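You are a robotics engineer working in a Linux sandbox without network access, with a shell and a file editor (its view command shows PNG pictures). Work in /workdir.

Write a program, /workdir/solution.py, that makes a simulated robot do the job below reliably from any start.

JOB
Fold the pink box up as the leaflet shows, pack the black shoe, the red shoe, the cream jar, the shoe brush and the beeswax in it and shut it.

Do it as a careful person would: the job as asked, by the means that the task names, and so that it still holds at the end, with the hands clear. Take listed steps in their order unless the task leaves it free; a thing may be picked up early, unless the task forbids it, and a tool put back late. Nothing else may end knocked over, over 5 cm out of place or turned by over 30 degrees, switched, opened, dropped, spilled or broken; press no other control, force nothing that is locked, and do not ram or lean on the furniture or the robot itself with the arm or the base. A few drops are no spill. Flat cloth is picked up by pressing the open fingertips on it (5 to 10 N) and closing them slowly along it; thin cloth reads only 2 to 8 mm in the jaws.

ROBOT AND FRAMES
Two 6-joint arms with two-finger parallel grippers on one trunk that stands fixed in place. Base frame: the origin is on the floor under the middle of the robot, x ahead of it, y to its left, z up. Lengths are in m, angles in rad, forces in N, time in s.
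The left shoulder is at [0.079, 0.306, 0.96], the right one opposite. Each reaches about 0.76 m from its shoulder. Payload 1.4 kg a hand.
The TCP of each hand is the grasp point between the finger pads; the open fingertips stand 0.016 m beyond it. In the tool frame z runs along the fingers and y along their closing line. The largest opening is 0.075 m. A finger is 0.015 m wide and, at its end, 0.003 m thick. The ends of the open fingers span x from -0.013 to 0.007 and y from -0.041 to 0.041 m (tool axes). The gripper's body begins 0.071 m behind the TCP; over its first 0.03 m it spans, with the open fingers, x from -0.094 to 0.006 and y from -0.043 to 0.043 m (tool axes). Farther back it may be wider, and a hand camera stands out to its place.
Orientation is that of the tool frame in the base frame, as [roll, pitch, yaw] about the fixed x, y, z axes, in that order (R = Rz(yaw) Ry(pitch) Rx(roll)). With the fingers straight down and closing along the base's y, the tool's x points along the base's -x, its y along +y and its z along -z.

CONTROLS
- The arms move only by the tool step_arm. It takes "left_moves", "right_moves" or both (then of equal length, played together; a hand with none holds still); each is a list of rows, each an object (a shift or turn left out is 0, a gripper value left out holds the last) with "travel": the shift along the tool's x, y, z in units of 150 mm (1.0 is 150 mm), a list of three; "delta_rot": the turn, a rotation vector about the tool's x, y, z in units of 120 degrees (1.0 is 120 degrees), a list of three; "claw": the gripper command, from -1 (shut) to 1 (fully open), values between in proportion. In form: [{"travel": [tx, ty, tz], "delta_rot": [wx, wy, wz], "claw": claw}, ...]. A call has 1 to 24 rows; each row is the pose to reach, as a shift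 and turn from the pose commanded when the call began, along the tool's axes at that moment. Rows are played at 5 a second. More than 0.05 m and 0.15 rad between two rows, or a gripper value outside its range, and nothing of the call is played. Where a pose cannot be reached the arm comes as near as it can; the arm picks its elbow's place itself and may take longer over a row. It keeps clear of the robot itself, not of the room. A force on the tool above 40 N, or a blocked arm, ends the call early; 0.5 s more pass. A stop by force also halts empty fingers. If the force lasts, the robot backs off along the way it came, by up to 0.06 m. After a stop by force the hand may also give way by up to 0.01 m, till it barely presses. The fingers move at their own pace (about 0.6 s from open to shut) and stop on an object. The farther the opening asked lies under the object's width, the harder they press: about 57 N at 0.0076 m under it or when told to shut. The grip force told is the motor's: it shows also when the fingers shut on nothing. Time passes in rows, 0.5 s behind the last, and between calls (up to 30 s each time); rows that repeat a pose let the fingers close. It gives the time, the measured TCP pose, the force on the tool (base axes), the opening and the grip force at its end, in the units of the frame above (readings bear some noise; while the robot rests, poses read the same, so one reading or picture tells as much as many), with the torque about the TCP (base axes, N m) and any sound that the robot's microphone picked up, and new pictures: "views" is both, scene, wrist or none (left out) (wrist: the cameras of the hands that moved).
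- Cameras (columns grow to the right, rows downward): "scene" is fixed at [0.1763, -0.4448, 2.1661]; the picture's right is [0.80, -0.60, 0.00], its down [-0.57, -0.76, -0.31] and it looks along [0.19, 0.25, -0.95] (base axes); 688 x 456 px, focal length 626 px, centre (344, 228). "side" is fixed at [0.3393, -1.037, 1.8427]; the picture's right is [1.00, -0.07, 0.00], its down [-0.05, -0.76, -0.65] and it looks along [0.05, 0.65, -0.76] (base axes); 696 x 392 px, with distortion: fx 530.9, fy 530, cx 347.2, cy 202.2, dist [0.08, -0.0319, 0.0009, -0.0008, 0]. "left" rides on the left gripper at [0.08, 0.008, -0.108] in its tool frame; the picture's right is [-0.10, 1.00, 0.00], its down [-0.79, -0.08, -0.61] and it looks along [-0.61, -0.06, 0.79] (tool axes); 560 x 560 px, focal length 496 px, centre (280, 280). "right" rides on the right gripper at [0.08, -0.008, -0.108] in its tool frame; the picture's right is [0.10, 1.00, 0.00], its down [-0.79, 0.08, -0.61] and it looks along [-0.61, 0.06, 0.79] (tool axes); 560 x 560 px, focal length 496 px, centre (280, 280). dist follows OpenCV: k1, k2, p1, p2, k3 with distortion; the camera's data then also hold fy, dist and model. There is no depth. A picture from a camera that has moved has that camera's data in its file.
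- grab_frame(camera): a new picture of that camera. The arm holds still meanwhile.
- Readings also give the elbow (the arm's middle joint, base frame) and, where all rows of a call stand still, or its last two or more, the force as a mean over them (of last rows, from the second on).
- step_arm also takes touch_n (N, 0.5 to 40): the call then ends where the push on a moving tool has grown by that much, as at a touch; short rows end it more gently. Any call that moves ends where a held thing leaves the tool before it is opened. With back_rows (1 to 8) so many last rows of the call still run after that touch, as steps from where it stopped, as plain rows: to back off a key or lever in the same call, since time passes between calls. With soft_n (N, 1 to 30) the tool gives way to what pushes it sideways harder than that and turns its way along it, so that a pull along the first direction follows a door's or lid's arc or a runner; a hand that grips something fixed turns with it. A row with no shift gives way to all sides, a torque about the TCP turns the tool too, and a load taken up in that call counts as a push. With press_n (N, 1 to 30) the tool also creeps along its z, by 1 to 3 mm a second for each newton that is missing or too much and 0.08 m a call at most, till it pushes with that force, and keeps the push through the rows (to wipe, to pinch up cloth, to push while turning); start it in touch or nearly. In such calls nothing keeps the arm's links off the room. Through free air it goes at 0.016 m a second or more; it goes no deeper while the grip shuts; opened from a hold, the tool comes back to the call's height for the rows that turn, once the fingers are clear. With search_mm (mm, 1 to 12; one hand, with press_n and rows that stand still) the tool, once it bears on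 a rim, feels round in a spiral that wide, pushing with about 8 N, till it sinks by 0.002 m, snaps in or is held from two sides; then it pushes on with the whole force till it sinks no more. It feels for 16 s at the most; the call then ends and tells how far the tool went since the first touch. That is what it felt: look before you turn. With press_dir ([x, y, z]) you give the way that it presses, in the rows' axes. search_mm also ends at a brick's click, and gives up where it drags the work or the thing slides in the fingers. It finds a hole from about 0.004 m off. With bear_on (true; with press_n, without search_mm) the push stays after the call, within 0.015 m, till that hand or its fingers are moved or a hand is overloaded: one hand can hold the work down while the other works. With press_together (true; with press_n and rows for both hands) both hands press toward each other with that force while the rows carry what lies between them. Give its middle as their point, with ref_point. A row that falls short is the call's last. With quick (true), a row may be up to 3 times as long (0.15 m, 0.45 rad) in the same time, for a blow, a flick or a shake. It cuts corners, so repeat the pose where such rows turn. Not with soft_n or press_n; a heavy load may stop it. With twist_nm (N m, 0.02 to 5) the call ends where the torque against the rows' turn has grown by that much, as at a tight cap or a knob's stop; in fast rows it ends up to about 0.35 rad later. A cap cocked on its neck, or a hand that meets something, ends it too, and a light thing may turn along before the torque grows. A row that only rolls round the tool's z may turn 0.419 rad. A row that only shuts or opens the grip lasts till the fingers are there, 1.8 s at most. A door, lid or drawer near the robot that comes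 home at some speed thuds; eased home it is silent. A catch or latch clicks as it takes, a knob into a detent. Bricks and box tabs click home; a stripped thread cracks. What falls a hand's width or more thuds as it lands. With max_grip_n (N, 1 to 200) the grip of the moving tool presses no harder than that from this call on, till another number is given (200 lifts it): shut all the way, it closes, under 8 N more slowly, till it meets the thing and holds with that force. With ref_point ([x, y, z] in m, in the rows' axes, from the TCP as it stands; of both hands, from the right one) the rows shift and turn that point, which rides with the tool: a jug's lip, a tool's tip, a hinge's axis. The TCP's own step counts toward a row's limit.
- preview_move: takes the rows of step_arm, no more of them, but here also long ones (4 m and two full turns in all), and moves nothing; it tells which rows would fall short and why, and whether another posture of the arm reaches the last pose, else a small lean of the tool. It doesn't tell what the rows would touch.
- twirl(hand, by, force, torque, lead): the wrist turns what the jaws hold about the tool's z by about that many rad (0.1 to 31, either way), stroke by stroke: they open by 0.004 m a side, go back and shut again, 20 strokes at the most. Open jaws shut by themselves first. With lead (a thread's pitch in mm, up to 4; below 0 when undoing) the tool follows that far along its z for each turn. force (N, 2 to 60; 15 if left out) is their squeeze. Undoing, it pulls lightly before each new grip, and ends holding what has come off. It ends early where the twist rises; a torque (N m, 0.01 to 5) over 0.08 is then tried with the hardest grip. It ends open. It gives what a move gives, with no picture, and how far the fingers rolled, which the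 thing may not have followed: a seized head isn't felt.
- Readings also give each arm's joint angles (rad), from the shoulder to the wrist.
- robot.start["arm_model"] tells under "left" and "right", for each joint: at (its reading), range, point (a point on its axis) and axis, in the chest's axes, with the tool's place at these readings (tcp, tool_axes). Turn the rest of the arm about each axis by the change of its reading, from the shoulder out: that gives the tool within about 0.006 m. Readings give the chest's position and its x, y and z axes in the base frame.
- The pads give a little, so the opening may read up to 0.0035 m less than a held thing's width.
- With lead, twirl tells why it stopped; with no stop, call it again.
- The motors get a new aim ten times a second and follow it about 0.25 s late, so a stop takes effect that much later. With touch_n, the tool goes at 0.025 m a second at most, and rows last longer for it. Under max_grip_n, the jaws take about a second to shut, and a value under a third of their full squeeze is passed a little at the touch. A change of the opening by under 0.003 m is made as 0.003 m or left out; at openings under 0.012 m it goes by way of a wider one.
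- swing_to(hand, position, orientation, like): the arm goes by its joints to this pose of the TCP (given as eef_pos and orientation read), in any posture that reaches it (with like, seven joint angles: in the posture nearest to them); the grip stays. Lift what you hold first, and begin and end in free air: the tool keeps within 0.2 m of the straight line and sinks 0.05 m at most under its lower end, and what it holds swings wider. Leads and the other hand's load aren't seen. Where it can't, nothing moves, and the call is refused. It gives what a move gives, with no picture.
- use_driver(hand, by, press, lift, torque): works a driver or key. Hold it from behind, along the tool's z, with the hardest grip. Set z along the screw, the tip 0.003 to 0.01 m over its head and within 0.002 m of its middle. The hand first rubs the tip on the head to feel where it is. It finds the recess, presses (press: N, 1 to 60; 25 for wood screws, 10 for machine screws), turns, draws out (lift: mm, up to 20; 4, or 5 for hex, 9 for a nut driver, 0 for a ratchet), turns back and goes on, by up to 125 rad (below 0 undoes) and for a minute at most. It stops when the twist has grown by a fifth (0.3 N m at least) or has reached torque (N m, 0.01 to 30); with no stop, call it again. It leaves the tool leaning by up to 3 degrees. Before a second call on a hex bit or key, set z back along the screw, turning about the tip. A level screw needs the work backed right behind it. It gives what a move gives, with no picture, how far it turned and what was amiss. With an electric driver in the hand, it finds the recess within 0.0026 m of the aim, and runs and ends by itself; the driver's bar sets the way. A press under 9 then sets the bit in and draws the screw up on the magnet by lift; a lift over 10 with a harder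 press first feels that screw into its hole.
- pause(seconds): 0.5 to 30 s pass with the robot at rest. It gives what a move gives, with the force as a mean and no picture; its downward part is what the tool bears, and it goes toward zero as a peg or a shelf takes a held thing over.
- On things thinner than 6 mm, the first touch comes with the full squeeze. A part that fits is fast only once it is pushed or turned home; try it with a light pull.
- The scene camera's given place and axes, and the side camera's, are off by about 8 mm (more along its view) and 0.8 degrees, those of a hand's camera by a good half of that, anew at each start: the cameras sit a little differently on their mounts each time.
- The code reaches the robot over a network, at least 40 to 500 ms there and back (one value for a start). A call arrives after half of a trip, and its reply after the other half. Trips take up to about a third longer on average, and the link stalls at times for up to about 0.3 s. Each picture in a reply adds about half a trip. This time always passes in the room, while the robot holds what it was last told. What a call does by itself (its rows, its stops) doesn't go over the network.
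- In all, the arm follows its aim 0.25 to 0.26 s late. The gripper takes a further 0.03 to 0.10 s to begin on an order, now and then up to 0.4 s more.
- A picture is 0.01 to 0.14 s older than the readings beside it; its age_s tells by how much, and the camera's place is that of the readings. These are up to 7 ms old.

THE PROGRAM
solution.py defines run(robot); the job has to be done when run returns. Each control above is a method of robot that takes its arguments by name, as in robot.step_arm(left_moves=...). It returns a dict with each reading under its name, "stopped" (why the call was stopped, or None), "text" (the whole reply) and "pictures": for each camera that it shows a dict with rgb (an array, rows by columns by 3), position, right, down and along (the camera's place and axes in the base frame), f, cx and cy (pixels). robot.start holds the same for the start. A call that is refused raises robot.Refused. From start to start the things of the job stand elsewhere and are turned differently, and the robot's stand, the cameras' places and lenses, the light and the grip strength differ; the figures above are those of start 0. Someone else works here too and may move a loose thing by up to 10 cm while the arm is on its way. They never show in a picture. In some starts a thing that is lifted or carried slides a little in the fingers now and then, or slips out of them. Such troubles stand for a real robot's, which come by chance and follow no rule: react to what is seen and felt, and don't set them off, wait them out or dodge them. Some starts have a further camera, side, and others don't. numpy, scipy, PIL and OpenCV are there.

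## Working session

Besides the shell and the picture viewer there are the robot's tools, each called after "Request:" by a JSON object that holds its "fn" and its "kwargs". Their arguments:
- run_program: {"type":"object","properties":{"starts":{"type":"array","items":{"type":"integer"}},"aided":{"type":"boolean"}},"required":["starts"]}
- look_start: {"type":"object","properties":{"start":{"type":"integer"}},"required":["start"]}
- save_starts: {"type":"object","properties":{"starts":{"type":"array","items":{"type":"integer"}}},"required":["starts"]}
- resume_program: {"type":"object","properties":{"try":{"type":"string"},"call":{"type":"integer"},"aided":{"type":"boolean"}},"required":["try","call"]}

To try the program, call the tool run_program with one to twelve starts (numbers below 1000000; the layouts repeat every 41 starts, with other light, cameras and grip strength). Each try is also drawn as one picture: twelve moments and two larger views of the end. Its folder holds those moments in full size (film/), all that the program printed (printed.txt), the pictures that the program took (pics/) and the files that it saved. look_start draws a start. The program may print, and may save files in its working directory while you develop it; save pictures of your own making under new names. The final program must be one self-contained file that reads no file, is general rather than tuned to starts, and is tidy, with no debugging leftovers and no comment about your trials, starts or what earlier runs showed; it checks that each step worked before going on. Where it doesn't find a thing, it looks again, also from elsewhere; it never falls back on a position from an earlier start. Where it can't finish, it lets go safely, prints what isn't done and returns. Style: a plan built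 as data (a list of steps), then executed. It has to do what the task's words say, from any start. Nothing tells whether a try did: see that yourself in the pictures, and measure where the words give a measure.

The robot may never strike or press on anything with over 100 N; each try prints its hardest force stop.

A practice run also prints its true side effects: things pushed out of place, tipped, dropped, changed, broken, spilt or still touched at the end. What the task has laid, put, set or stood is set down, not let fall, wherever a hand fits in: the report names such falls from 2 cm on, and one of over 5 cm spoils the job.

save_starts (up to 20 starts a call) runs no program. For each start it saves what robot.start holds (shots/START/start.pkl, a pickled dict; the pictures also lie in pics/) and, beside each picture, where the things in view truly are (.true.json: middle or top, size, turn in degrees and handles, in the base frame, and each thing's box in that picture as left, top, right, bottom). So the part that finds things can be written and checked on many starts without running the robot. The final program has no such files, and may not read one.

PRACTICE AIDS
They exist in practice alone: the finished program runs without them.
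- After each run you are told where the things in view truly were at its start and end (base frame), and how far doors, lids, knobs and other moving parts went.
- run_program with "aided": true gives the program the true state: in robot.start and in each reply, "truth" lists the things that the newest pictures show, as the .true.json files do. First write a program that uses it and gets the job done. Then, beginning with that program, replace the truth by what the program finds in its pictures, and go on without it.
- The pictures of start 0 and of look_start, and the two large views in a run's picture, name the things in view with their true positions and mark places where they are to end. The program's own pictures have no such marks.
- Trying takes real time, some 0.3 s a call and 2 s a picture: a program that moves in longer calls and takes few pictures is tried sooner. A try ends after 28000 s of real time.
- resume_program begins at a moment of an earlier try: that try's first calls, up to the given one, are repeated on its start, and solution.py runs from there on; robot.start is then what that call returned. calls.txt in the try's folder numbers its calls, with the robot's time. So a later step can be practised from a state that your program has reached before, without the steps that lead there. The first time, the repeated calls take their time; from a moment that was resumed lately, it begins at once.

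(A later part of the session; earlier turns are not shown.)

Request:
{"fn": "run_program", "kwargs": {"starts": [21], "aided": true}}

```text
start 21: the program ran to its end; ended at 15 s after 14 calls; force stops 0; side effects: sample box is still touched; picture: runs/023_start21/film.png
truly, at the start (base frame, m): pink box middle [0.353, -0.163, 0.741], turned -4.0 degrees; black shoe middle [0.452, 0.184, 0.755], turned 130.0 degrees; pink box inside top [0.353, -0.161, 0.743], turned -4.0 degrees; red shoe middle [0.195, 0.19, 0.755], turned 11.0 degrees; cream jar middle [0.241, -0.394, 0.755], turned 174.0 degrees; shoe brush middle [0.505, -0.409, 0.753], turned 174.0 degrees; beeswax middle [0.355, -0.457, 0.751], turned -112.0 degrees; orange last forepart middle [0.276, -0.595, 0.767], turned -90.0 degrees; red last forepart middle [0.277, -0.68, 0.767], turned -90.0 degrees; pink box left lid wing middle [0.233, 0.023, 0.741], turned to 0.0 degrees (shut 90.0, open 0.0); pink box left back ear middle [0.218, -0.064, 0.741], turned to 0.0 degrees (shut 90.0, open 0.0); pink box lid middle [0.365, 0.011, 0.741], turned to -0.0 degrees (shut 90.0, open 0.0); pink box back wall middle [0.359, -0.073, 0.741], turned to -0.0 degrees (shut 90.0, open 0.0); green last forepart middle [0.276, -0.765, 0.767], turned -90.0 degrees; pink box lid flap middle [0.37, 0.091, 0.741], turned to 0.0 degrees (shut 90.0, open 0.0); pink box left side middle [0.211, -0.153, 0.741], turned to 0.0 degrees (shut 90.0, open 0.0)
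truly, at the end (base frame, m): pink box middle [0.354, -0.162, 0.741], turned -4.0 degrees; black shoe middle [0.452, 0.184, 0.755], turned 130.0 degrees; pink box inside top [0.354, -0.161, 0.743], turned -4.0 degrees; red shoe middle [0.195, 0.19, 0.755], turned 11.0 degrees; cream jar middle [0.241, -0.394, 0.755], turned 174.0 degrees; shoe brush middle [0.505, -0.409, 0.753], turned 174.0 degrees; beeswax middle [0.355, -0.457, 0.751], turned -112.0 degrees; pink box right side middle [0.496, -0.172, 0.741], turned to 0.1 degrees (shut 90.0, open 0.0); pink box right back ear middle [0.501, -0.083, 0.742], turned to 0.2 degrees (shut 90.0, open 0.0); pink box right front ear middle [0.489, -0.263, 0.742], turned to 0.0 degrees (shut 90.0, open 0.0); pink box back wall middle [0.36, -0.073, 0.741], turned to 0.1 degrees (shut 90.0, open 0.0); pink box front wall middle [0.348, -0.252, 0.742], turned to 0.1 degrees (shut 90.0, open 0.0); pink box wall top middle [0.346, -0.276, 0.742], turned to -0.0 degrees (shut 90.0, open 0.0); pink box right lid wing middle [0.498, 0.005, 0.742], turned to 0.0 degrees (shut 90.0, open 0.0); pink box inner wall middle [0.345, -0.299, 0.742], turned to -0.0 degrees (shut 90.0, open 0.0); pink box left lid wing middle [0.234, 0.023, 0.742], turned to -0.0 degrees (shut 90.0, open 0.0)
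truly, parts that move: pink box left lid wing turns from 90 (shut) to 0 (open) degrees: 0 at the start, 0 to 0 on the way, -0 at the end; pink box left back ear turns from 90 (shut) to 0 (open) degrees: 0 at the start, 0 to 0 on the way, 0 at the end; pink box lid turns from 90 (shut) to 0 (open) degrees: -0 at the start, -0 to -0 on the way, -0 at the end; pink box back wall turns from 90 (shut) to 0 (open) degrees: -0 at the start, -0 to 0.1 on the way, 0.1 at the end; pink box lid flap turns from 90 (shut) to 0 (open) degrees: 0 at the start, 0 to 0 on the way, 0 at the end; pink box left side turns from 90 (shut) to 0 (open) degrees: 0 at the start, 0 to 0 on the way, 0 at the end; pink box right side turns from 90 (shut) to 0 (open) degrees: 0 at the start, 0 to 7.7 on the way, 0.1 at the end; pink box right back ear turns from 90 (shut) to 0 (open) degrees: 0 at the start, 0 to 0.2 on the way, 0.2 at the end
p in 113.6 4.4 out 166.8 -3.5 t-8.4 g53.8 G0 F[-5. -1. 17.] M-0.45 SR0.0 box [0.353, -0.163] 
t-7 in 113.2 2.2 out 167.0 -3.8 t-6.3 g54.1 G0 F[-1.  1. 18.] M-0.47 SR0.0 box [0.353, -0.163] 
t-6 in 113.1 1.3 out 167.0 -3.7 t-5.3 g54.1 G0 F[ 2.  1. 18.] M0.30 SR0.1 box [0.353, -0.163] 
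sq in 115.7 1.0 out 163.8 -3.3 t-5.1 g48.3 G9 F[ 1.  0. 17.] M0.39 SR1.0 box [0.353, -0.162] 
d3 in 115.0 0.9 out 163.1 -1.3 t-2.7 g48.1 G8 F[ 2. -1. 13.] M0.38 SR3.8 box [0.353, -0.162] 
d6 in 115.1 0.9 out 162.9 1.3 t0.5 g47.8 G7 F[ 3.  2. 17.] M0.53 SR7.7 box [0.353, -0.162] 
d10 in 115.2 0.0 out 161.8 3.7 t4.5 g46.7 G0 F[ 1.  1. 18.] M0.47 SR0.1 box [0.353, -0.162] 
d15 in 116.0 -0.4 out 155.9 5.7 t8.7 g40.3 G0 F[ 3.  1. 16.] M0.32 SR0.1 box [0.354, -0.162] 
d20 in 116.0 -1.1 out 154.9 8.4 t13.6 g40.0 G0 F[ 1.  2. 17.] M0.31 SR0.1 box [0.354, -0.162] 
d25 in 115.6 -1.8 out 153.5 10.9 t18.5 g40.0 G0 F[ 2.  1. 16.] M0.25 SR0.1 box [0.354, -0.162]
```

```bash
cd /workdir && python3 - <<'EOF'
s=open('e4.py').read()
i=s.index("    P=(0,0,-18)")
s=s[:i]+'''    P=(0,0,-26); X=100; G=64
    b.swing(h,*at(X,80,0,60)[:2])
    b.go(h,at(X,25,-9,G+6))
    b.go(h,at(X,6,-9,G+6,P),step=0.008); show('p')
    for t in np.arange(-7,5,1):
        b.go(h,at(X,3,t,G+6,P),step=0.008)
        if show('t%d'%t)[2]>0.15: break
    b.go(h,at(X,3,t,G,P,c=G-6),max_grip_n=18); b.go(h,at(X,3,t,G,P,c=G-6));show('sq')
    g0=b.r[h+'_finger_gap']*1000; d=g0-41
    for th in (5,10,15,20,30,40,50):
        v=np.array([d+41*np.cos(np.radians(th)),41*np.sin(np.radians(th))]); g=np.linalg.norm(v)
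        b.go(h,at(X,3,t+np.degrees(np.arctan2(v[1],v[0])),g,P,c=g-6)); show('th%d'%th)
    b.look('right')
    if b.now('SR')<10: return
    b.go(h,at(X,3,t+32,75,P)); show('open')
    b.take(robot.pause(seconds=10)); show('10s')
    b.look('right')
'''
open('e4.py','w').write(s)
EOF
./mk.sh e4.py; python3 dry.py 21
```

```text
dry ok 25
```

Request:
{"fn": "run_program", "kwargs": {"starts": [21], "aided": true}}

```text
start 21: the program ran to its end; ended at 18 s after 15 calls; force stops 0; side effects: sample box is still touched; picture: runs/024_start21/film.png
truly, at the start (base frame, m): pink box middle [0.353, -0.163, 0.741], turned -4.0 degrees; black shoe middle [0.452, 0.184, 0.755], turned 130.0 degrees; pink box inside top [0.353, -0.161, 0.743], turned -4.0 degrees; red shoe middle [0.195, 0.19, 0.755], turned 11.0 degrees; cream jar middle [0.241, -0.394, 0.755], turned 174.0 degrees; shoe brush middle [0.505, -0.409, 0.753], turned 174.0 degrees; beeswax middle [0.355, -0.457, 0.751], turned -112.0 degrees; orange last forepart middle [0.276, -0.595, 0.767], turned -90.0 degrees; red last forepart middle [0.277, -0.68, 0.767], turned -90.0 degrees; pink box left lid wing middle [0.233, 0.023, 0.741], turned to 0.0 degrees (shut 90.0, open 0.0); pink box left back ear middle [0.218, -0.064, 0.741], turned to 0.0 degrees (shut 90.0, open 0.0); pink box lid middle [0.365, 0.011, 0.741], turned to -0.0 degrees (shut 90.0, open 0.0); pink box back wall middle [0.359, -0.073, 0.741], turned to -0.0 degrees (shut 90.0, open 0.0); green last forepart middle [0.276, -0.765, 0.767], turned -90.0 degrees; pink box lid flap middle [0.37, 0.091, 0.741], turned to 0.0 degrees (shut 90.0, open 0.0); pink box left side middle [0.211, -0.153, 0.741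], turned to 0.0 degrees (shut 90.0, open 0.0)
truly, at the end (base frame, m): pink box middle [0.356, -0.163, 0.741], turned -4.0 degrees; black shoe middle [0.452, 0.184, 0.755], turned 130.0 degrees; pink box inside top [0.356, -0.161, 0.743], turned -4.0 degrees; red shoe middle [0.195, 0.19, 0.755], turned 11.0 degrees; cream jar middle [0.241, -0.394, 0.755], turned 174.0 degrees; shoe brush middle [0.505, -0.409, 0.753], turned 174.0 degrees; beeswax middle [0.355, -0.457, 0.751], turned -112.0 degrees; pink box right side middle [0.497, -0.172, 0.745], turned to 9.5 degrees (shut 90.0, open 0.0); pink box right back ear middle [0.503, -0.083, 0.745], turned to 0.1 degrees (shut 90.0, open 0.0); pink box right front ear middle [0.491, -0.263, 0.745], turned to 0.0 degrees (shut 90.0, open 0.0); pink box back wall middle [0.361, -0.073, 0.741], turned to 0.1 degrees (shut 90.0, open 0.0); pink box front wall middle [0.35, -0.252, 0.742], turned to 0.0 degrees (shut 90.0, open 0.0); pink box wall top middle [0.348, -0.276, 0.742], turned to -0.0 degrees (shut 90.0, open 0.0); pink box right lid wing middle [0.499, 0.005, 0.741], turned to 0.0 degrees (shut 90.0, open 0.0); pink box inner wall middle [0.347, -0.3, 0.742], turned to -0.0 degrees (shut 90.0, open 0.0); pink box lid middle [0.367, 0.011, 0.742], turned to -0.1 degrees (shut 90.0, open 0.0)
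truly, parts that move: pink box left lid wing turns from 90 (shut) to 0 (open) degrees: 0 at the start, 0 to 0 on the way, -0 at the end; pink box left back ear turns from 90 (shut) to 0 (open) degrees: 0 at the start, 0 to 0 on the way, 0 at the end; pink box lid turns from 90 (shut) to 0 (open) degrees: -0 at the start, -0.1 to -0 on the way, -0.1 at the end; pink box back wall turns from 90 (shut) to 0 (open) degrees: -0 at the start, -0 to 0.1 on the way, 0.1 at the end; pink box lid flap turns from 90 (shut) to 0 (open) degrees: 0 at the start, 0 to 0 on the way, 0 at the end; pink box left side turns from 90 (shut) to 0 (open) degrees: 0 at the start, 0 to 0 on the way, 0 at the end; pink box right side turns from 90 (shut) to 0 (open) degrees: 0 at the start, 0 to 29.7 on the way, 9.5 at the end; pink box right back ear turns from 90 (shut) to 0 (open) degrees: 0 at the start, 0 to 0.1 on the way, 0.1 at the end
p in 103.9 3.9 out 173.6 -5.0 t-7.3 g70.2 G0 F[-9. -2. 26.] M-0.95 SR0.0 box [0.353, -0.163] 
t-7 in 103.6 1.4 out 173.4 -5.4 t-5.6 g70.2 G0 F[-4.  0. 26.] M-0.84 SR0.0 box [0.353, -0.163] 
t-6 in 103.4 0.8 out 173.5 -5.0 t-4.7 g70.4 G0 F[ 1.  0. 25.] M0.61 SR0.1 box [0.353, -0.163] 
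sq in 105.4 0.4 out 165.8 -5.1 t-5.1 g60.7 G17 F[-2.  0. 25.] M0.52 SR0.1 box [0.355, -0.163] 
th5 in 105.1 0.3 out 165.8 -1.6 t-1.8 g60.7 G16 F[ 1.  2. 25.] M0.86 SR4.8 box [0.355, -0.163] 
th10 in 103.9 -0.3 out 164.4 0.9 t1.2 g60.5 G14 F[ 1.  1. 26.] M0.87 SR9.7 box [0.355, -0.163] 
th15 in 102.9 -1.1 out 162.7 3.4 t4.3 g60.0 G12 F[ 1.  2. 25.] M0.95 SR14.7 box [0.355, -0.163] 
th20 in 102.2 -1.6 out 161.3 6.5 t7.8 g59.6 G17 F[ 1.  1. 24.] M0.78 SR20.2 box [0.355, -0.163] 
th30 in 102.7 -2.8 out 158.3 11.3 t14.2 g57.3 G11 F[ 1.  0. 23.] M0.61 SR29.7 box [0.355, -0.163] 
th40 in 101.8 -4.2 out 148.3 13.3 t20.7 g49.7 G0 F[ 1. -0. 23.] M0.33 SR9.5 box [0.355, -0.163] 
th50 in 101.5 -5.0 out 147.2 18.7 t27.4 g51.5 G0 F[ 4.  1. 19.] M0.23 SR9.5 box [0.355, -0.163]
```

```bash
cd /workdir
cat > lib2.py <<'EOF'
cl=lambda g:g/37.5-1
class Flap:
    """crease at box-frame point c (mm), outward direction u; s picks which finger is the inner one"""
    def __init__(s,b,h,name,c,u,L,sg=None):
        s.b,s.h,s.name,s.L=b,h,name,L; o,B=b.boxframe(); s.o=o+B@np.array([c[0],c[1],0])/1000
        u=B@np.array([u[0],u[1],0.]); s.A=np.c_[u,np.cross([0,0,1],u),[0,0,1]]
        if sg is None: sg=max((1,-1),key=lambda k:min(ik(h,s.o,s.R(t,k))[1] for t in (-5,30)))
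        s.sg=sg
    def R(s,t,sg=None): return s.A@Ry(-t)@Rz(90*(sg or s.sg))@DOWN
    def at(s,x,z,t,g,F=(0,0,0),c=None,y=0):
        pt=np.array([0,s.sg*g/2000,0.016]); R=s.R(t)
        p,R=loaded(s.h,s.o+s.A@np.array([x,y,z])/1000-R@pt,R,s.A@F,pt); return p,R,cl(g if c is None else c)
    def state(s):
        b,h=s.b,s.h; p,R=b.pose(h); g=b.r[h+'_finger_gap']
        s.ti=s.A.T@(p+R@[0,s.sg*g/2,0.016]-s.o)*1000; s.to=s.A.T@(p+R@[0,-s.sg*g/2,0.016]-s.o)*1000
        y=s.A.T@R[:,1]*s.sg; s.t=np.degrees(np.arctan2(-y[2],-y[0])); s.M=(s.A.T@b.r[h+'_wrist_torque'])[1]; s.g=g*1000; s.F=s.A.T@b.r[h+'_ft_force']
    def show(s,tag):
        s.state(); b=s.b; names=s.name.split()
        print('%s in %.1f %.1f out %.1f %.1f t%.1f g%.1f G%.0f F%.0f,%.0f M%.2f %s'%(tag,s.ti[0],s.ti[2],s.to[0],s.to[2],s.t,s.g,b.r[s.h+'_grasp_force'],s.F[0],s.F[2],s.M,' '.join('%s%.1f'%(n,b.now(n)) for n in names)),b.T['pink box']['centre'][:2],b.r['stopped'] or '')
    def go(s,*w,**k): return s.b.go(s.h,*w,**k)
    def seat(s,X,G,P,z=80):
        s.b.swing(s.h,*s.at(X,z,0,G)[:2]); s.go(s.at(X,25,-10,G)); s.go(s.at(X,6,-10,G,P),step=0.008)
        for t in np.arange(-8,6,1):
            s.go(s.at(X,3,t,G,P),step=0.008); s.state()
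            if s.M>0.15: break
        s.t0=t; s.show('seat')
    def arc(s,X,P,th0,ths,N,show=True):
        r=np.radians; d=-X; c=s.L*np.sin(r(th0)); g=d+s.L*np.cos(r(th0))
        s.go(s.at(X,3,s.t0,g+2,P,c=g-6),max_grip_n=N); s.go(s.at(X,3,s.t0,g+2,P,c=g-6)); s.show('sq')
        d=s.g-s.L*np.cos(r(th0))
        for th in ths:
            E=np.array([d+s.L*np.cos(r(th)),s.L*np.sin(r(th))]); n=np.linalg.norm(E); g=np.sqrt(n*n-c*c)
            t=s.t0+np.degrees(np.arctan2(E[1],E[0])-np.arcsin(c/n))
            s.go(s.at(X,3,t,g,P,c=g-7))
            if show or th==ths[-1]: s.show('th%d'%th)
        return t
EOF
cat > e4.py <<'EOF'
def run(robot):
    b=Bot(robot); f=Flap(b,'right','SR',(121.5,0),(1,0),41)
    P=(0,0,-26); X=-21
    f.seat(X,70,P)
    t=f.arc(X,P,0,(10,20,30),24,False)
    f.go(f.at(X,3,t,72,P)); f.go(f.at(X,3,f.t0,72,P)); f.show('rel')
    t=f.arc(X,P,b.now('SR'),(20,30,40,50,60),22)
    f.go(f.at(X,3,t,72,P)); f.go(f.at(X,3,f.t0,72,P)); f.show('rel')
    b.take(robot.pause(seconds=10)); f.show('10s')
    X=-8
    f.go(f.at(X,8,f.t0+5,60)); f.go(f.at(X,3,f.t0,60,P),step=0.008)
    t=f.arc(X,P,b.now('SR'),(55,70),22)
    for g in (20,12,6):
        f.go(f.at(X+(3 if g<10 else 0),3,t,g,P,c=g-7)); f.show('g')
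    b.look('right')
    f.go(f.at(X,3,t,40,P)); f.go(f.at(X,3,f.t0+5,50,P)); f.show('rel')
    b.take(robot.pause(seconds=20)); f.show('20s')
    b.look('right')
EOF
./mk.sh lib2.py e4.py; python3 dry.py 21
```

```text
dry ok 48DRY call 30 right [ 0.3936 -0.2085  0.6471] [ 0.7232  1.5985  0.      2.221  -1.7405  2.3979 -1.5178] -0.2
DRY call 31 right [ 0.4022 -0.21    0.6414] [ 0.7173  1.7903  0.      2.0062 -1.9766  2.4651 -1.694 ] -0.44
DRY call 32 right [ 0.3995 -0.2086  0.6633] [ 0.7299  1.7176  0.      2.0964 -1.9962  2.4827 -1.6998] -0.46
DRY call 39 right [ 0.4265 -0.2106  0.6201] [ 0.6541  2.0172  0.      1.6291 -2.1089  2.4111 -1.8565] -0.57
DRY call 40 right [ 0.4478 -0.2046  0.6153] [ 0.5897  2.3107  0.      1.0556 -2.1941  2.2561 -1.9937] -0.66
DRY call 41 right [ 0.4469 -0.2046  0.6167] [ 0.5922  2.3026  0.      1.0721 -2.2022  2.2599 -1.9959] -0.67
DRY call 42 right [ 0.4489 -0.2046  0.6138] [ 0.587   2.3198  0.      1.0369 -2.1851  2.2519 -1.9913] -0.65
DRY call 43 right [ 0.453  -0.205   0.6101] [ 0.5776  2.3368  0.      0.9972 -2.1569  2.2414 -1.9832] -0.62
DRY call 45 right [ 0.4416 -0.2044  0.624 ] [ 0.6056  2.2626  0.      1.1534 -2.2422  2.2805 -2.0077] -0.71
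```

Request:
{"fn": "run_program", "kwargs": {"starts": [21], "aided": true}}

```text
start 21: the program ran to its end; ended at 87 s after 38 calls; force stops 1, the hardest at 40 N; side effects: sample box right side is still touched; picture: runs/025_start21/film.png
truly, at the start (base frame, m): pink box middle [0.353, -0.163, 0.741], turned -4.0 degrees; black shoe middle [0.452, 0.184, 0.755], turned 130.0 degrees; pink box inside top [0.353, -0.161, 0.743], turned -4.0 degrees; red shoe middle [0.195, 0.19, 0.755], turned 11.0 degrees; cream jar middle [0.241, -0.394, 0.755], turned 174.0 degrees; shoe brush middle [0.505, -0.409, 0.753], turned 174.0 degrees; beeswax middle [0.355, -0.457, 0.751], turned -112.0 degrees; orange last forepart middle [0.276, -0.595, 0.767], turned -90.0 degrees; red last forepart middle [0.277, -0.68, 0.767], turned -90.0 degrees; pink box left lid wing middle [0.233, 0.023, 0.741], turned to 0.0 degrees (shut 90.0, open 0.0); pink box left back ear middle [0.218, -0.064, 0.741], turned to 0.0 degrees (shut 90.0, open 0.0); pink box lid middle [0.365, 0.011, 0.741], turned to -0.0 degrees (shut 90.0, open 0.0); pink box back wall middle [0.359, -0.073, 0.741], turned to -0.0 degrees (shut 90.0, open 0.0); green last forepart middle [0.276, -0.765, 0.767], turned -90.0 degrees; pink box lid flap middle [0.37, 0.091, 0.741], turned to 0.0 degrees (shut 90.0, open 0.0); pink box left side middle [0.211, -0.153, 0.741], turned to 0.0 degrees (shut 90.0, open 0.0)
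truly, at the end (base frame, m): pink box middle [0.338, -0.159, 0.742], turned -5.0 degrees; black shoe middle [0.452, 0.184, 0.755], turned 130.0 degrees; pink box inside top [0.338, -0.158, 0.744], turned -5.0 degrees; red shoe middle [0.195, 0.19, 0.755], turned 11.0 degrees; cream jar middle [0.241, -0.394, 0.755], turned 174.0 degrees; shoe brush middle [0.505, -0.409, 0.753], turned 174.0 degrees; beeswax middle [0.355, -0.457, 0.751], turned -112.0 degrees; pink box right side middle [0.479, -0.173, 0.745], turned to 11.3 degrees (shut 90.0, open 0.0); pink box right back ear middle [0.488, -0.084, 0.745], turned to 0.1 degrees (shut 90.0, open 0.0); pink box right front ear middle [0.47, -0.264, 0.745], turned to -0.0 degrees (shut 90.0, open 0.0); pink box back wall middle [0.347, -0.07, 0.742], turned to 0.2 degrees (shut 90.0, open 0.0); pink box front wall middle [0.33, -0.249, 0.742], turned to 0.1 degrees (shut 90.0, open 0.0); pink box right lid wing middle [0.487, 0.004, 0.742], turned to 0.2 degrees (shut 90.0, open 0.0); pink box wall top middle [0.327, -0.272, 0.742], turned to -0.0 degrees (shut 90.0, open 0.0); pink box inner wall middle [0.325, -0.296, 0.742], turned to -0.0 degrees (shut 90.0, open 0.0); pink box left lid wing middle [0.223, 0.029, 0.743], turned to -0.0 degrees (shut 90.0, open 0.0)
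truly, parts that move: pink box left lid wing turns from 90 (shut) to 0 (open) degrees: 0 at the start, 0 to 0 on the way, -0 at the end; pink box left back ear turns from 90 (shut) to 0 (open) degrees: 0 at the start, 0 to 0 on the way, 0 at the end; pink box lid turns from 90 (shut) to 0 (open) degrees: -0 at the start, -0.1 to -0 on the way, -0.1 at the end; pink box back wall turns from 90 (shut) to 0 (open) degrees: -0 at the start, -0 to 0.2 on the way, 0.2 at the end; pink box lid flap turns from 90 (shut) to 0 (open) degrees: 0 at the start, 0 to 0 on the way, 0 at the end; pink box left side turns from 90 (shut) to 0 (open) degrees: 0 at the start, 0 to 0 on the way, 0 at the end; pink box right side turns from 90 (shut) to 0 (open) degrees: 0 at the start, 0 to 73.4 on the way, 11.3 at the end; pink box right back ear turns from 90 (shut) to 0 (open) degrees: 0 at the start, 0 to 0.1 on the way, 0.1 at the end
ed one
  !! stops so far: 2
  !! stopped in row 8 (right hand): the arm was blocked (hand on something outside); the commanded pose is now the measured one
th60 in -18.4 -0.7 out 17.6 26.1 t36.7 g44.9 G0 F1,1 M-0.02 SR17.8 [0.34, -0.161] stopped in row 8 (right hand): the arm was blocked (hand on something outside); the commanded pose is now the measured one
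  !! stops so far: 2
  !! stops so far: 2
rel in -23.5 0.4 out 48.4 -5.9 t-5.0 g72.2 G0 F-7,27 M-0.55 SR17.8 [0.337, -0.159] 
  !! stops so far: 2
10s in -23.2 0.5 out 48.5 -5.8 t-5.0 g72.0 G0 F-6,27 M-0.51 SR17.8 [0.338, -0.159] 
  !! stops so far: 2
  !! stops so far: 2
  !! stops so far: 2
  !! stops so far: 2
sq in -10.2 -0.1 out 33.7 -4.6 t-5.8 g44.2 G20 F-2,29 M0.44 SR17.9 [0.348, -0.16] 
  !! stops so far: 2
th55 in -10.8 -5.9 out 22.6 10.0 t25.5 g37.0 G5 F6,21 M0.32 SR52.7 [0.347, -0.16] 
  !! stops so far: 3
  !! stopped in row 2 (right hand): the arm was blocked; the commanded pose is now the measured one
th70 in 2.5 5.1 out 23.3 23.6 t41.7 g27.8 G6 F0,2 M0.48 SR73.4 [0.349, -0.161] stopped in row 2 (right hand): the arm was blocked; the commanded pose is now the measured one
  !! stops so far: 4
  !! stopped in row 9 (right hand): the arm was blocked (hand on something outside); the commanded pose is now the measured one
g in -11.4 -1.6 out 0.2 7.9 t39.5 g15.0 G0 F0,1 M-0.03 SR33.9 [0.337, -0.16] stopped in row 9 (right hand): the arm was blocked (hand on something outside); the commanded pose is now the measured one
  !! stops so far: 5, the hardest at 40 N
  !! stopped in row 8 (right hand): the force on the tool passed its limit at 40 N (the readings are from after the stop); the commanded pose is now the measured one
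g in -8.2 1.0 out -4.8 3.8 t39.5 g4.4 G0 F1,1 M-0.01 SR33.9 [0.336, -0.159] stopped in row 8 (right hand): the force on the tool passed its limit at 40 N (the readings are from after the stop); the commanded pose is now the measured one
  !! stops so far: 5, the hardest at 40 N
g in -23.6 -13.0 out -23.6 -13.0 t35.9 g0.0 G6 F1,25 M-0.19 SR33.2 [0.333, -0.159] 
  !! stops so far: 6, the hardest at 40 N
  !! stopped in row 1 (right hand): the arm was blocked (hand on something outside); the commanded pose is now the measured one
  !! stops so far: 6, the hardest at 40 N
rel in -11.5 -0.7 out 38.9 -1.5 t-0.9 g50.4 G0 F-1,29 M0.61 SR12.1 [0.338, -0.159] 
  !! stops so far: 6, the hardest at 40 N
20s in -11.7 -0.8 out 38.9 -1.6 t-1.0 g50.6 G0 F-1,28 M0.56 SR11.3 [0.338, -0.159]
```

```bash
cd /workdir && grep -v '!! stops so far' runs/025_start21/printed.txt | head -16 | cut -c1-150; sed -i "s/'chest', 'taken',/'chest', 'taken', 'stops so far', 'stopped in row',/" lib1.py; sed -i "s/b.r\['stopped'\] or '')/(b.r['stopped'] or '')[:50])/" lib2.py
```

```text
seat in -17.3 0.7 out 53.6 -4.3 t-4.0 g71.1 G1 F2,25 M0.93 SR0.1 [0.353, -0.163] 
sq in -16.1 0.3 out 42.9 -4.0 t-4.2 g59.1 G18 F0,26 M0.81 SR0.6 [0.354, -0.163] 
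th30 in -16.8 -3.3 out 31.0 10.4 t16.0 g49.7 G0 F1,22 M0.41 SR3.4 [0.354, -0.163] 
rel in -12.6 0.3 out 59.1 -3.5 t-3.0 g71.8 G0 F-3,25 M0.80 SR3.4 [0.354, -0.163] 
sq in -12.1 0.1 out 43.9 -3.6 t-3.8 g56.1 G1 F-2,26 M0.67 SR3.4 [0.354, -0.163] 
th20 in -14.1 -1.8 out 39.9 5.8 t8.0 g54.5 G18 F0,26 M0.66 SR20.5 [0.354, -0.163] 
th30 in -13.5 -2.8 out 35.8 10.6 t15.2 g51.1 G10 F0,21 M0.46 SR30.1 [0.354, -0.163] 
th40 in -13.1 -4.4 out 31.1 13.8 t22.4 g47.8 G4 F5,19 M0.40 SR37.9 [0.353, -0.162] 
  !! stopped in row 2 (right hand): the arm was blocked (hand on something outside); the commanded pose is now the measured one
th50 in 1.6 2.5 out 39.4 26.8 t32.7 g44.9 G0 F2,0 M-0.05 SR17.8 [0.353, -0.162] stopped in row 2 (right hand): the arm was blocked (hand on something 
  !! stopped in row 8 (right hand): the arm was blocked (hand on something outside); the commanded pose is now the measured one
th60 in -18.4 -0.7 out 17.6 26.1 t36.7 g44.9 G0 F1,1 M-0.02 SR17.8 [0.34, -0.161] stopped in row 8 (right hand): the arm was blocked (hand on somethin
rel in -23.5 0.4 out 48.4 -5.9 t-5.0 g72.2 G0 F-7,27 M-0.55 SR17.8 [0.337, -0.159] 
10s in -23.2 0.5 out 48.5 -5.8 t-5.0 g72.0 G0 F-6,27 M-0.51 SR17.8 [0.338, -0.159] 
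sq in -10.2 -0.1 out 33.7 -4.6 t-5.8 g44.2 G20 F-2,29 M0.44 SR17.9 [0.348, -0.16] 
th55 in -10.8 -5.9 out 22.6 10.0 t25.5 g37.0 G5 F6,21 M0.32 SR52.7 [0.347, -0.16] 
```

```bash
cd /workdir
cat >> lib2.py <<'EOF'
    def push(s,P,t): a=np.radians(max(t,0)*0.6); return (P*np.sin(a),0,-P*np.cos(a))
    def stroke(s,X,P,N,tmax,show=False,n=5):
        """squeeze, tilt to tmax about the inner tip, report"""
        r=np.radians; th0=s.b.now(s.name.split()[0]); d=-X; c=s.L*np.sin(r(th0)); g=d+s.L*np.cos(r(th0))+1
        s.go(s.at(X,3,s.t0,g+2,s.push(P,0))); s.go(s.at(X,3,s.t0,g,s.push(P,0),c=0),max_grip_n=N); s.go(s.at(X,3,s.t0,g,s.push(P,0),c=0)); s.show('sq')
        d=s.g-s.L*np.cos(r(th0)); ths=np.arange(th0,120,0.5); E=np.c_[d+s.L*np.cos(r(ths)),s.L*np.sin(r(ths))]; m=np.linalg.norm(E,axis=1)
        ts=np.degrees(np.arctan2(E[:,1],E[:,0])-np.arcsin(np.minimum(1,c/m))); gs=np.sqrt(np.maximum(m*m-c*c,9)); k=np.argmax(ts)+1
        rows=[s.at(X,3,s.t0+t,np.interp(t,ts[:k],gs[:k]),s.push(P,t),c=0) for t in np.linspace(0,tmax,n+1)[1:]]
        s.b.play({s.h:rows}); s.show('up')
    def release(s,X,P,tmax,G):
        s.state(); s.go(s.at(X,3,s.t0+tmax,G,s.push(P,tmax)),s.at(X,3,s.t0+1,G,s.push(P,0))); s.show('rel')
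EOF
cat > e4.py <<'EOF'
def run(robot):
    b=Bot(robot); f=Flap(b,'right','SR',(121.5,0),(1,0),41)
    X=-26
    f.seat(X,73,(0,0,-22))
    for P,N in ((22,15),(16,10),(16,10),(16,10),(16,10)):
        f.stroke(X,P,N,20)
        if f.g<32: break
        f.release(X,16,20,min(75,f.g+16))
    b.look('right')
    f.go(f.at(X,3,f.t0,60,f.push(16,0))); f.show('open')
    b.take(robot.pause(seconds=20)); f.show('20s')
    b.look('right')
EOF
./mk.sh lib2.py e4.py; python3 dry.py 21 2>&1 | tail -3
```

```text
/workdir/solution.py:172: RuntimeWarning: invalid value encountered in arcsin
  ts=np.degrees(np.arctan2(E[:,1],E[:,0])-np.arcsin(np.minimum(1,c/m))); gs=np.sqrt(np.maximum(m*m-c*c,9)); k=np.argmax(ts)+1
dry ok 25
```

Request:
{"fn": "run_program", "kwargs": {"starts": [21], "aided": true}}

```text
start 21: the program ran to its end; ended at 57 s after 29 calls; force stops 0; side effects: sample box is still touched; picture: runs/026_start21/film.png
truly, at the start (base frame, m): pink box middle [0.353, -0.163, 0.741], turned -4.0 degrees; black shoe middle [0.452, 0.184, 0.755], turned 130.0 degrees; pink box inside top [0.353, -0.161, 0.743], turned -4.0 degrees; red shoe middle [0.195, 0.19, 0.755], turned 11.0 degrees; cream jar middle [0.241, -0.394, 0.755], turned 174.0 degrees; shoe brush middle [0.505, -0.409, 0.753], turned 174.0 degrees; beeswax middle [0.355, -0.457, 0.751], turned -112.0 degrees; orange last forepart middle [0.276, -0.595, 0.767], turned -90.0 degrees; red last forepart middle [0.277, -0.68, 0.767], turned -90.0 degrees; pink box left lid wing middle [0.233, 0.023, 0.741], turned to 0.0 degrees (shut 90.0, open 0.0); pink box left back ear middle [0.218, -0.064, 0.741], turned to 0.0 degrees (shut 90.0, open 0.0); pink box lid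 middle [0.365, 0.011, 0.741], turned to -0.0 degrees (shut 90.0, open 0.0); pink box back wall middle [0.359, -0.073, 0.741], turned to -0.0 degrees (shut 90.0, open 0.0); green last forepart middle [0.276, -0.765, 0.767], turned -90.0 degrees; pink box lid flap middle [0.37, 0.091, 0.741], turned to 0.0 degrees (shut 90.0, open 0.0); pink box left side middle [0.211, -0.153, 0.741], turned to 0.0 degrees (shut 90.0, open 0.0)
truly, at the end (base frame, m): pink box middle [0.368, -0.163, 0.741], turned -3.0 degrees; black shoe middle [0.452, 0.184, 0.755], turned 130.0 degrees; pink box inside top [0.368, -0.161, 0.743], turned -3.0 degrees; red shoe middle [0.195, 0.19, 0.755], turned 11.0 degrees; cream jar middle [0.241, -0.394, 0.755], turned 174.0 degrees; shoe brush middle [0.505, -0.409, 0.753], turned 174.0 degrees; beeswax middle [0.355, -0.457, 0.751], turned -112.0 degrees; pink box right side middle [0.51, -0.17, 0.742], turned to 0.1 degrees (shut 90.0, open 0.0); pink box right back ear middle [0.514, -0.081, 0.742], turned to 0.6 degrees (shut 90.0, open 0.0); pink box right front ear middle [0.506, -0.261, 0.742], turned to 0.1 degrees (shut 90.0, open 0.0); pink box back wall middle [0.372, -0.073, 0.741], turned to 0.1 degrees (shut 90.0, open 0.0); pink box front wall middle [0.364, -0.253, 0.742], turned to 0.1 degrees (shut 90.0, open 0.0); pink box right lid wing middle [0.509, 0.008, 0.742], turned to 0.1 degrees (shut 90.0, open 0.0); pink box wall top middle [0.363, -0.277, 0.742], turned to -0.0 degrees (shut 90.0, open 0.0); pink box inner wall middle [0.362, -0.3, 0.742], turned to -0.0 degrees (shut 90.0, open 0.0); leaflet middle [0.678, -0.064, 0.873], turned -76.0 degrees
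truly, parts that move: pink box left lid wing turns from 90 (shut) to 0 (open) degrees: 0 at the start, 0 to 0 on the way, -0 at the end; pink box left back ear turns from 90 (shut) to 0 (open) degrees: 0 at the start, 0 to 0 on the way, 0 at the end; pink box lid turns from 90 (shut) to 0 (open) degrees: -0 at the start, -0 to -0 on the way, -0 at the end; pink box back wall turns from 90 (shut) to 0 (open) degrees: -0 at the start, -0 to 0.1 on the way, 0.1 at the end; pink box lid flap turns from 90 (shut) to 0 (open) degrees: 0 at the start, 0 to 0 on the way, 0 at the end; pink box left side turns from 90 (shut) to 0 (open) degrees: 0 at the start, 0 to 0 on the way, 0 at the end; pink box right side turns from 90 (shut) to 0 (open) degrees: 0 at the start, 0 to 0.5 on the way, 0.1 at the end; pink box right back ear turns from 90 (shut) to 0 (open) degrees: 0 at the start, 0 to 0.6 on the way, 0.6 at the end
seat in -22.6 1.3 out 51.5 -4.8 t-4.7 g74.3 G0 F0,22 M0.29 SR0.1 [0.353, -0.163] 
sq in -20.5 1.0 out 44.8 -4.3 t-4.7 g65.5 G15 F0,22 M0.72 SR0.5 [0.355, -0.163] 
up in -15.5 -0.9 out 27.5 10.1 t14.2 g44.4 G0 F-2,16 M0.39 SR0.1 [0.359, -0.163] 
rel in -15.7 1.2 out 44.8 -1.3 t-2.4 g60.5 G0 F-3,15 M0.35 SR0.1 [0.36, -0.163] 
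sq in -15.9 1.5 out 49.5 -3.0 t-3.9 g65.5 G6 F-1,15 M0.38 SR0.1 [0.36, -0.163] 
up in -12.5 -0.3 out 35.1 12.4 t15.0 g49.2 G0 F-0,11 M0.37 SR0.1 [0.362, -0.163] 
rel in -13.4 1.2 out 51.7 -1.0 t-1.9 g65.1 G0 F-4,16 M0.38 SR0.1 [0.363, -0.163] 
sq in -13.0 1.3 out 52.2 -2.3 t-3.2 g65.3 G8 F0,16 M0.47 SR0.2 [0.363, -0.163] 
up in -9.2 -0.3 out 35.4 11.9 t15.4 g46.2 G0 F-2,9 M0.13 SR0.1 [0.365, -0.163] 
rel in -10.3 1.2 out 51.8 0.2 t-1.0 g62.1 G0 F-2,14 M0.34 SR0.1 [0.366, -0.163] 
sq in -1.3 0.8 out 44.7 -1.4 t-2.7 g46.0 G6 F-3,15 M0.00 SR-0.0 [0.366, -0.163] 
up in 4.5 -1.0 out 19.1 3.4 t17.0 g15.2 G0 F3,8 M0.07 SR0.1 [0.369, -0.164] 
open in 1.3 0.8 out 61.6 1.4 t0.5 g60.3 G0 F-2,13 M0.31 SR0.1 [0.368, -0.163] 
20s in 1.4 1.0 out 61.7 1.2 t0.3 g60.3 G0 F-1,14 M0.33 SR0.1 [0.368, -0.163]
```

```bash
cd /workdir && cat > e4.py <<'EOF'
def run(robot):
    b=Bot(robot); f=Flap(b,'right','SR',(121.5,0),(1,0),41)
    X=-16; P=30; V=(0,0,-P); r=np.radians
    for N,dt,ns in ((16,0,3),(16,-1,3),(10,-1,3),(16,-2,3),(20,-1,3),(16,-1,1)):
        f.__init__(b,'right','SR',(121.5,0),(1,0),41)
        f.seat(X,62,V,z=60)
        t0=f.t0+dt; g=56
        f.go(f.at(X,3,t0,g,V,c=0),max_grip_n=N); f.go(f.at(X,3,t0,g,V,c=0)); f.show('sq N%d dt%d'%(N,dt))
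        g=f.g
        b.play({f.h:[f.at(X,3,t0+t,g,V,c=0) for t in np.linspace(0,12,ns+1)[1:]]}); f.show('up')
        for i in range(5):
            b.take(robot.pause(seconds=0.5 if i<2 else 2)); f.state(); print('[%.1f g%.1f G%.0f]'%(b.now('SR'),f.g,b.r['right_grasp_force']),end=' ')
        print()
        f.go(f.at(X,3,t0+12,66,V)); f.go(f.at(X,20,t0,66))
EOF
./mk.sh lib2.py e4.py; python3 dry.py 21 2>&1 | tail -3
```

```text
dry ok 162
```

Request:
{"fn": "run_program", "kwargs": {"starts": [21], "aided": true}}

```text
start 21: the program ran to its end; ended at 152 s after 98 calls; force stops 0; side effects: none; picture: runs/027_start21/film.png
truly, at the start (base frame, m): pink box middle [0.353, -0.163, 0.741], turned -4.0 degrees; black shoe middle [0.452, 0.184, 0.755], turned 130.0 degrees; pink box inside top [0.353, -0.161, 0.743], turned -4.0 degrees; red shoe middle [0.195, 0.19, 0.755], turned 11.0 degrees; cream jar middle [0.241, -0.394, 0.755], turned 174.0 degrees; shoe brush middle [0.505, -0.409, 0.753], turned 174.0 degrees; beeswax middle [0.355, -0.457, 0.751], turned -112.0 degrees; orange last forepart middle [0.276, -0.595, 0.767], turned -90.0 degrees; red last forepart middle [0.277, -0.68, 0.767], turned -90.0 degrees; pink box left lid wing middle [0.233, 0.023, 0.741], turned to 0.0 degrees (shut 90.0, open 0.0); pink box left back ear middle [0.218, -0.064, 0.741], turned to 0.0 degrees (shut 90.0, open 0.0); pink box lid middle [0.365, 0.011, 0.741], turned to -0.0 degrees (shut 90.0, open 0.0); pink box back wall middle [0.359, -0.073, 0.741], turned to -0.0 degrees (shut 90.0, open 0.0); green last forepart middle [0.276, -0.765, 0.767], turned -90.0 degrees; pink box lid flap middle [0.37, 0.091, 0.741], turned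 to 0.0 degrees (shut 90.0, open 0.0); pink box left side middle [0.211, -0.153, 0.741], turned to 0.0 degrees (shut 90.0, open 0.0)
truly, at the end (base frame, m): pink box middle [0.349, -0.167, 0.742], turned -5.0 degrees; black shoe middle [0.452, 0.184, 0.755], turned 130.0 degrees; pink box inside top [0.349, -0.165, 0.743], turned -5.0 degrees; red shoe middle [0.195, 0.19, 0.755], turned 11.0 degrees; cream jar middle [0.241, -0.394, 0.755], turned 174.0 degrees; shoe brush middle [0.505, -0.409, 0.753], turned 174.0 degrees; beeswax middle [0.355, -0.457, 0.751], turned -112.0 degrees; pink box right side middle [0.49, -0.18, 0.744], turned to 7.9 degrees (shut 90.0, open 0.0); pink box right back ear middle [0.498, -0.091, 0.744], turned to 0.1 degrees (shut 90.0, open 0.0); pink box right front ear middle [0.482, -0.271, 0.744], turned to -0.0 degrees (shut 90.0, open 0.0); pink box back wall middle [0.357, -0.077, 0.742], turned to 0.1 degrees (shut 90.0, open 0.0); pink box front wall middle [0.341, -0.256, 0.742], turned to 0.1 degrees (shut 90.0, open 0.0); pink box right lid wing middle [0.497, -0.003, 0.742], turned to 0.1 degrees (shut 90.0, open 0.0); pink box wall top middle [0.339, -0.28, 0.742], turned to -0.0 degrees (shut 90.0, open 0.0); pink box inner wall middle [0.336, -0.303, 0.742], turned to -0.0 degrees (shut 90.0, open 0.0); pink box left lid wing middle [0.233, 0.022, 0.742], turned to 0.0 degrees (shut 90.0, open 0.0)
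truly, parts that move: pink box left lid wing turns from 90 (shut) to 0 (open) degrees: 0 at the start, 0 to 0 on the way, 0 at the end; pink box left back ear turns from 90 (shut) to 0 (open) degrees: 0 at the start, 0 to 0 on the way, 0 at the end; pink box lid turns from 90 (shut) to 0 (open) degrees: -0 at the start, -0 to -0 on the way, -0 at the end; pink box back wall turns from 90 (shut) to 0 (open) degrees: -0 at the start, -0 to 0.2 on the way, 0.1 at the end; pink box lid flap turns from 90 (shut) to 0 (open) degrees: 0 at the start, 0 to 0 on the way, 0 at the end; pink box left side turns from 90 (shut) to 0 (open) degrees: 0 at the start, 0 to 0 on the way, 0 at the end; pink box right side turns from 90 (shut) to 0 (open) degrees: 0 at the start, 0 to 22.3 on the way, 7.9 at the end; pink box right back ear turns from 90 (shut) to 0 (open) degrees: 0 at the start, 0 to 0.1 on the way, 0.1 at the end
seat in -12.2 -0.3 out 49.7 -5.6 t-4.9 g62.1 G1 F1,29 M0.91 SR0.1 [0.353, -0.163] 
sq N16 dt0 in -11.8 -0.3 out 42.4 -5.2 t-5.2 g54.5 G16 F-0,29 M0.82 SR0.3 [0.354, -0.163] 
up in -15.0 -2.4 out 38.3 3.0 t5.7 g53.6 G12 F2,28 M0.84 SR15.7 [0.354, -0.163] 
[15.8 g53.6 G11] [15.8 g53.6 G12] [15.8 g53.6 G11] [15.9 g53.6 G11] [15.9 g53.4 G10] 
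seat in -13.9 0.0 out 49.4 -5.5 t-5.0 g63.5 G1 F0,30 M0.91 SR2.9 [0.35, -0.163] 
sq N16 dt-1 in -11.7 -0.2 out 44.0 -5.4 t-5.3 g55.9 G15 F1,30 M0.74 SR2.8 [0.353, -0.164] 
up in -14.7 -2.1 out 40.5 2.4 t4.6 g55.4 G11 F2,29 M0.90 SR17.2 [0.353, -0.164] 
[17.2 g55.4 G11] [17.2 g55.2 G11] [17.2 g55.2 G10] [17.2 g55.2 G10] [18.0 g55.2 G17] 
seat in -15.4 -0.4 out 47.7 -5.3 t-4.5 g63.3 G0 F1,29 M0.96 SR4.3 [0.35, -0.164] 
sq N10 dt-1 in -14.4 -0.2 out 42.2 -5.3 t-5.2 g56.8 G14 F-1,29 M0.59 SR3.9 [0.35, -0.164] 
up in -17.3 -2.1 out 38.5 2.8 t5.0 g56.1 G10 F2,28 M0.90 SR19.2 [0.35, -0.164] 
[19.2 g56.1 G9] [19.2 g56.1 G10] [19.2 g56.1 G8] [19.2 g55.9 G9] [19.3 g55.9 G9] 
seat in -15.0 -0.5 out 47.8 -5.2 t-4.2 g63.0 G1 F-0,30 M0.91 SR6.0 [0.349, -0.165] 
sq N16 dt-2 in -9.5 -0.2 out 43.1 -5.4 t-5.6 g52.9 G10 F-4,29 M0.02 SR6.0 [0.35, -0.165] 
up in -13.3 -2.3 out 38.7 2.4 t5.1 g52.2 G12 F2,28 M0.79 SR20.7 [0.35, -0.165] 
[20.7 g52.2 G13] [20.7 g52.2 G13] [20.7 g52.0 G12] [20.7 g52.0 G12] [20.7 g52.0 G12] 
seat in -13.0 0.1 out 49.7 -5.3 t-4.9 g63.0 G1 F0,30 M0.97 SR6.9 [0.347, -0.165] 
sq N20 dt-1 in -9.4 -0.2 out 44.1 -5.3 t-5.5 g53.8 G17 F-2,28 M0.39 SR6.9 [0.349, -0.166] 
up in -13.0 -2.0 out 39.7 2.6 t5.0 g52.9 G16 F1,28 M0.83 SR21.8 [0.349, -0.166] 
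[21.8 g52.9 G16] [21.8 g52.9 G16] [22.0 g52.7 G17] [22.0 g52.4 G17] [22.0 g52.4 G16] 
seat in -14.8 0.2 out 47.6 -5.5 t-5.2 g62.6 G0 F-1,27 M0.32 SR7.8 [0.347, -0.166] 
sq N16 dt-1 in -11.5 0.1 out 44.4 -5.2 t-5.4 g56.1 G11 F-6,28 M0.11 SR7.7 [0.35, -0.166] 
up in -14.9 -2.1 out 40.1 2.2 t4.4 g55.2 G15 F2,27 M0.82 SR22.2 [0.35, -0.166] 
[22.2 g55.2 G15] [22.3 g55.2 G15] [22.3 g55.0 G14] [22.3 g55.0 G14] [22.3 g55.0 G14]
```

```bash
cd /workdir && cat > e4.py <<'EOF'
def run(robot):
    b=Bot(robot); f=Flap(b,'right','SR',(121.5,0),(1,0),41)
    X=-26; r=np.radians
    f.seat(X,73,(0,0,-30),z=60); t0=f.t0
    for P,N,T in ((30,14,18),(22,10,18),(22,10,18),(22,10,18),(22,10,18),(22,10,18)):
        V=(0,0,-P); th=b.now('SR'); g=24+41*np.cos(r(th))
        f.go(f.at(X,3,t0,g+2,V)); f.go(f.at(X,3,t0,g,V,c=0),max_grip_n=N); f.go(f.at(X,3,t0,g,V,c=0)); f.state(); g=f.g
        dg=41*(np.cos(r(th))-np.cos(r(th+T*1.6)))*0.7
        b.play({f.h:[f.at(X,3,t0+T*k,g-dg*k,V,c=0) for k in np.linspace(0,1,7)[1:]]}); b.take(robot.pause(seconds=1)); f.show('up')
        if f.g<26: break
        g=min(75,26+41*np.cos(r(max(0,th-5)))+5)
        f.go(f.at(X,3,t0+T,g,V)); f.go(f.at(X,3,t0+T,g,V)); f.show('rel'); f.go(f.at(X,3,t0,g,V))
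    b.look('right')
    f.go(f.at(X,3,f.t0+5,60,V)); f.show('open')
    b.take(robot.pause(seconds=20)); f.show('20s')
    b.look('right')
EOF
./mk.sh lib2.py e4.py; python3 dry.py 21 2>&1 | tail -3
```

```text
dry ok 26
```

Request:
{"fn": "run_program", "kwargs": {"starts": [21], "aided": true}}

```text
start 21: the program ran to its end; ended at 39 s after 15 calls; force stops 0; side effects: sample box is still touched; sample box right side is still touched; picture: runs/028_start21/film.png
truly, at the start (base frame, m): pink box middle [0.353, -0.163, 0.741], turned -4.0 degrees; black shoe middle [0.452, 0.184, 0.755], turned 130.0 degrees; pink box inside top [0.353, -0.161, 0.743], turned -4.0 degrees; red shoe middle [0.195, 0.19, 0.755], turned 11.0 degrees; cream jar middle [0.241, -0.394, 0.755], turned 174.0 degrees; shoe brush middle [0.505, -0.409, 0.753], turned 174.0 degrees; beeswax middle [0.355, -0.457, 0.751], turned -112.0 degrees; orange last forepart middle [0.276, -0.595, 0.767], turned -90.0 degrees; red last forepart middle [0.277, -0.68, 0.767], turned -90.0 degrees; pink box left lid wing middle [0.233, 0.023, 0.741], turned to 0.0 degrees (shut 90.0, open 0.0); pink box left back ear middle [0.218, -0.064, 0.741], turned to 0.0 degrees (shut 90.0, open 0.0); pink box lid middle [0.365, 0.011, 0.741], turned to -0.0 degrees (shut 90.0, open 0.0); pink box back wall middle [0.359, -0.073, 0.741], turned to -0.0 degrees (shut 90.0, open 0.0); green last forepart middle [0.276, -0.765, 0.767], turned -90.0 degrees; pink box lid flap middle [0.37, 0.091, 0.741], turned to 0.0 degrees (shut 90.0, open 0.0); pink box left side middle [0.211, -0.153, 0.741], turned to 0.0 degrees (shut 90.0, open 0.0)
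truly, at the end (base frame, m): pink box middle [0.358, -0.163, 0.741], turned -4.0 degrees; black shoe middle [0.452, 0.184, 0.755], turned 130.0 degrees; pink box inside top [0.358, -0.161, 0.743], turned -4.0 degrees; red shoe middle [0.195, 0.19, 0.755], turned 11.0 degrees; cream jar middle [0.241, -0.394, 0.755], turned 174.0 degrees; shoe brush middle [0.505, -0.409, 0.753], turned 174.0 degrees; beeswax middle [0.355, -0.457, 0.751], turned -112.0 degrees; pink box right side middle [0.5, -0.173, 0.744], turned to 6.3 degrees (shut 90.0, open 0.0); pink box right back ear middle [0.506, -0.084, 0.744], turned to 0.2 degrees (shut 90.0, open 0.0); pink box right front ear middle [0.493, -0.264, 0.744], turned to 0.0 degrees (shut 90.0, open 0.0); pink box back wall middle [0.364, -0.073, 0.741], turned to 0.2 degrees (shut 90.0, open 0.0); pink box front wall middle [0.352, -0.253, 0.742], turned to 0.1 degrees (shut 90.0, open 0.0); pink box wall top middle [0.35, -0.276, 0.742], turned to -0.0 degrees (shut 90.0, open 0.0); pink box right lid wing middle [0.502, 0.005, 0.742], turned to 0.0 degrees (shut 90.0, open 0.0); pink box inner wall middle [0.349, -0.3, 0.742], turned to -0.0 degrees (shut 90.0, open 0.0); pink box left lid wing middle [0.238, 0.023, 0.742], turned to -0.0 degrees (shut 90.0, open 0.0)
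truly, parts that move: pink box left lid wing turns from 90 (shut) to 0 (open) degrees: 0 at the start, 0 to 0 on the way, -0 at the end; pink box left back ear turns from 90 (shut) to 0 (open) degrees: 0 at the start, 0 to 0 on the way, 0 at the end; pink box lid turns from 90 (shut) to 0 (open) degrees: -0 at the start, -0.2 to -0 on the way, -0.2 at the end; pink box back wall turns from 90 (shut) to 0 (open) degrees: -0 at the start, -0 to 0.2 on the way, 0.2 at the end; pink box lid flap turns from 90 (shut) to 0 (open) degrees: 0 at the start, 0 to 0 on the way, 0 at the end; pink box left side turns from 90 (shut) to 0 (open) degrees: 0 at the start, 0 to 0 on the way, 0 at the end; pink box right side turns from 90 (shut) to 0 (open) degrees: 0 at the start, 0 to 7 on the way, 6.3 at the end; pink box right back ear turns from 90 (shut) to 0 (open) degrees: 0 at the start, 0 to 0.2 on the way, 0.2 at the end
seat in -22.9 0.1 out 51.8 -6.0 t-4.7 g75.0 G0 F-0,29 M0.61 SR0.1 [0.353, -0.163] 
up in -20.6 -3.3 out 1.9 0.5 t9.5 g22.8 G0 F-1,26 M0.24 SR7.0 [0.358, -0.163] 
open in -18.4 -0.4 out 41.6 0.6 t1.0 g60.0 G0 F-3,28 M0.64 SR6.3 [0.358, -0.163] 
20s in -18.3 -0.4 out 41.7 0.6 t0.9 g60.0 G0 F-2,29 M0.67 SR6.3 [0.358, -0.163]
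```

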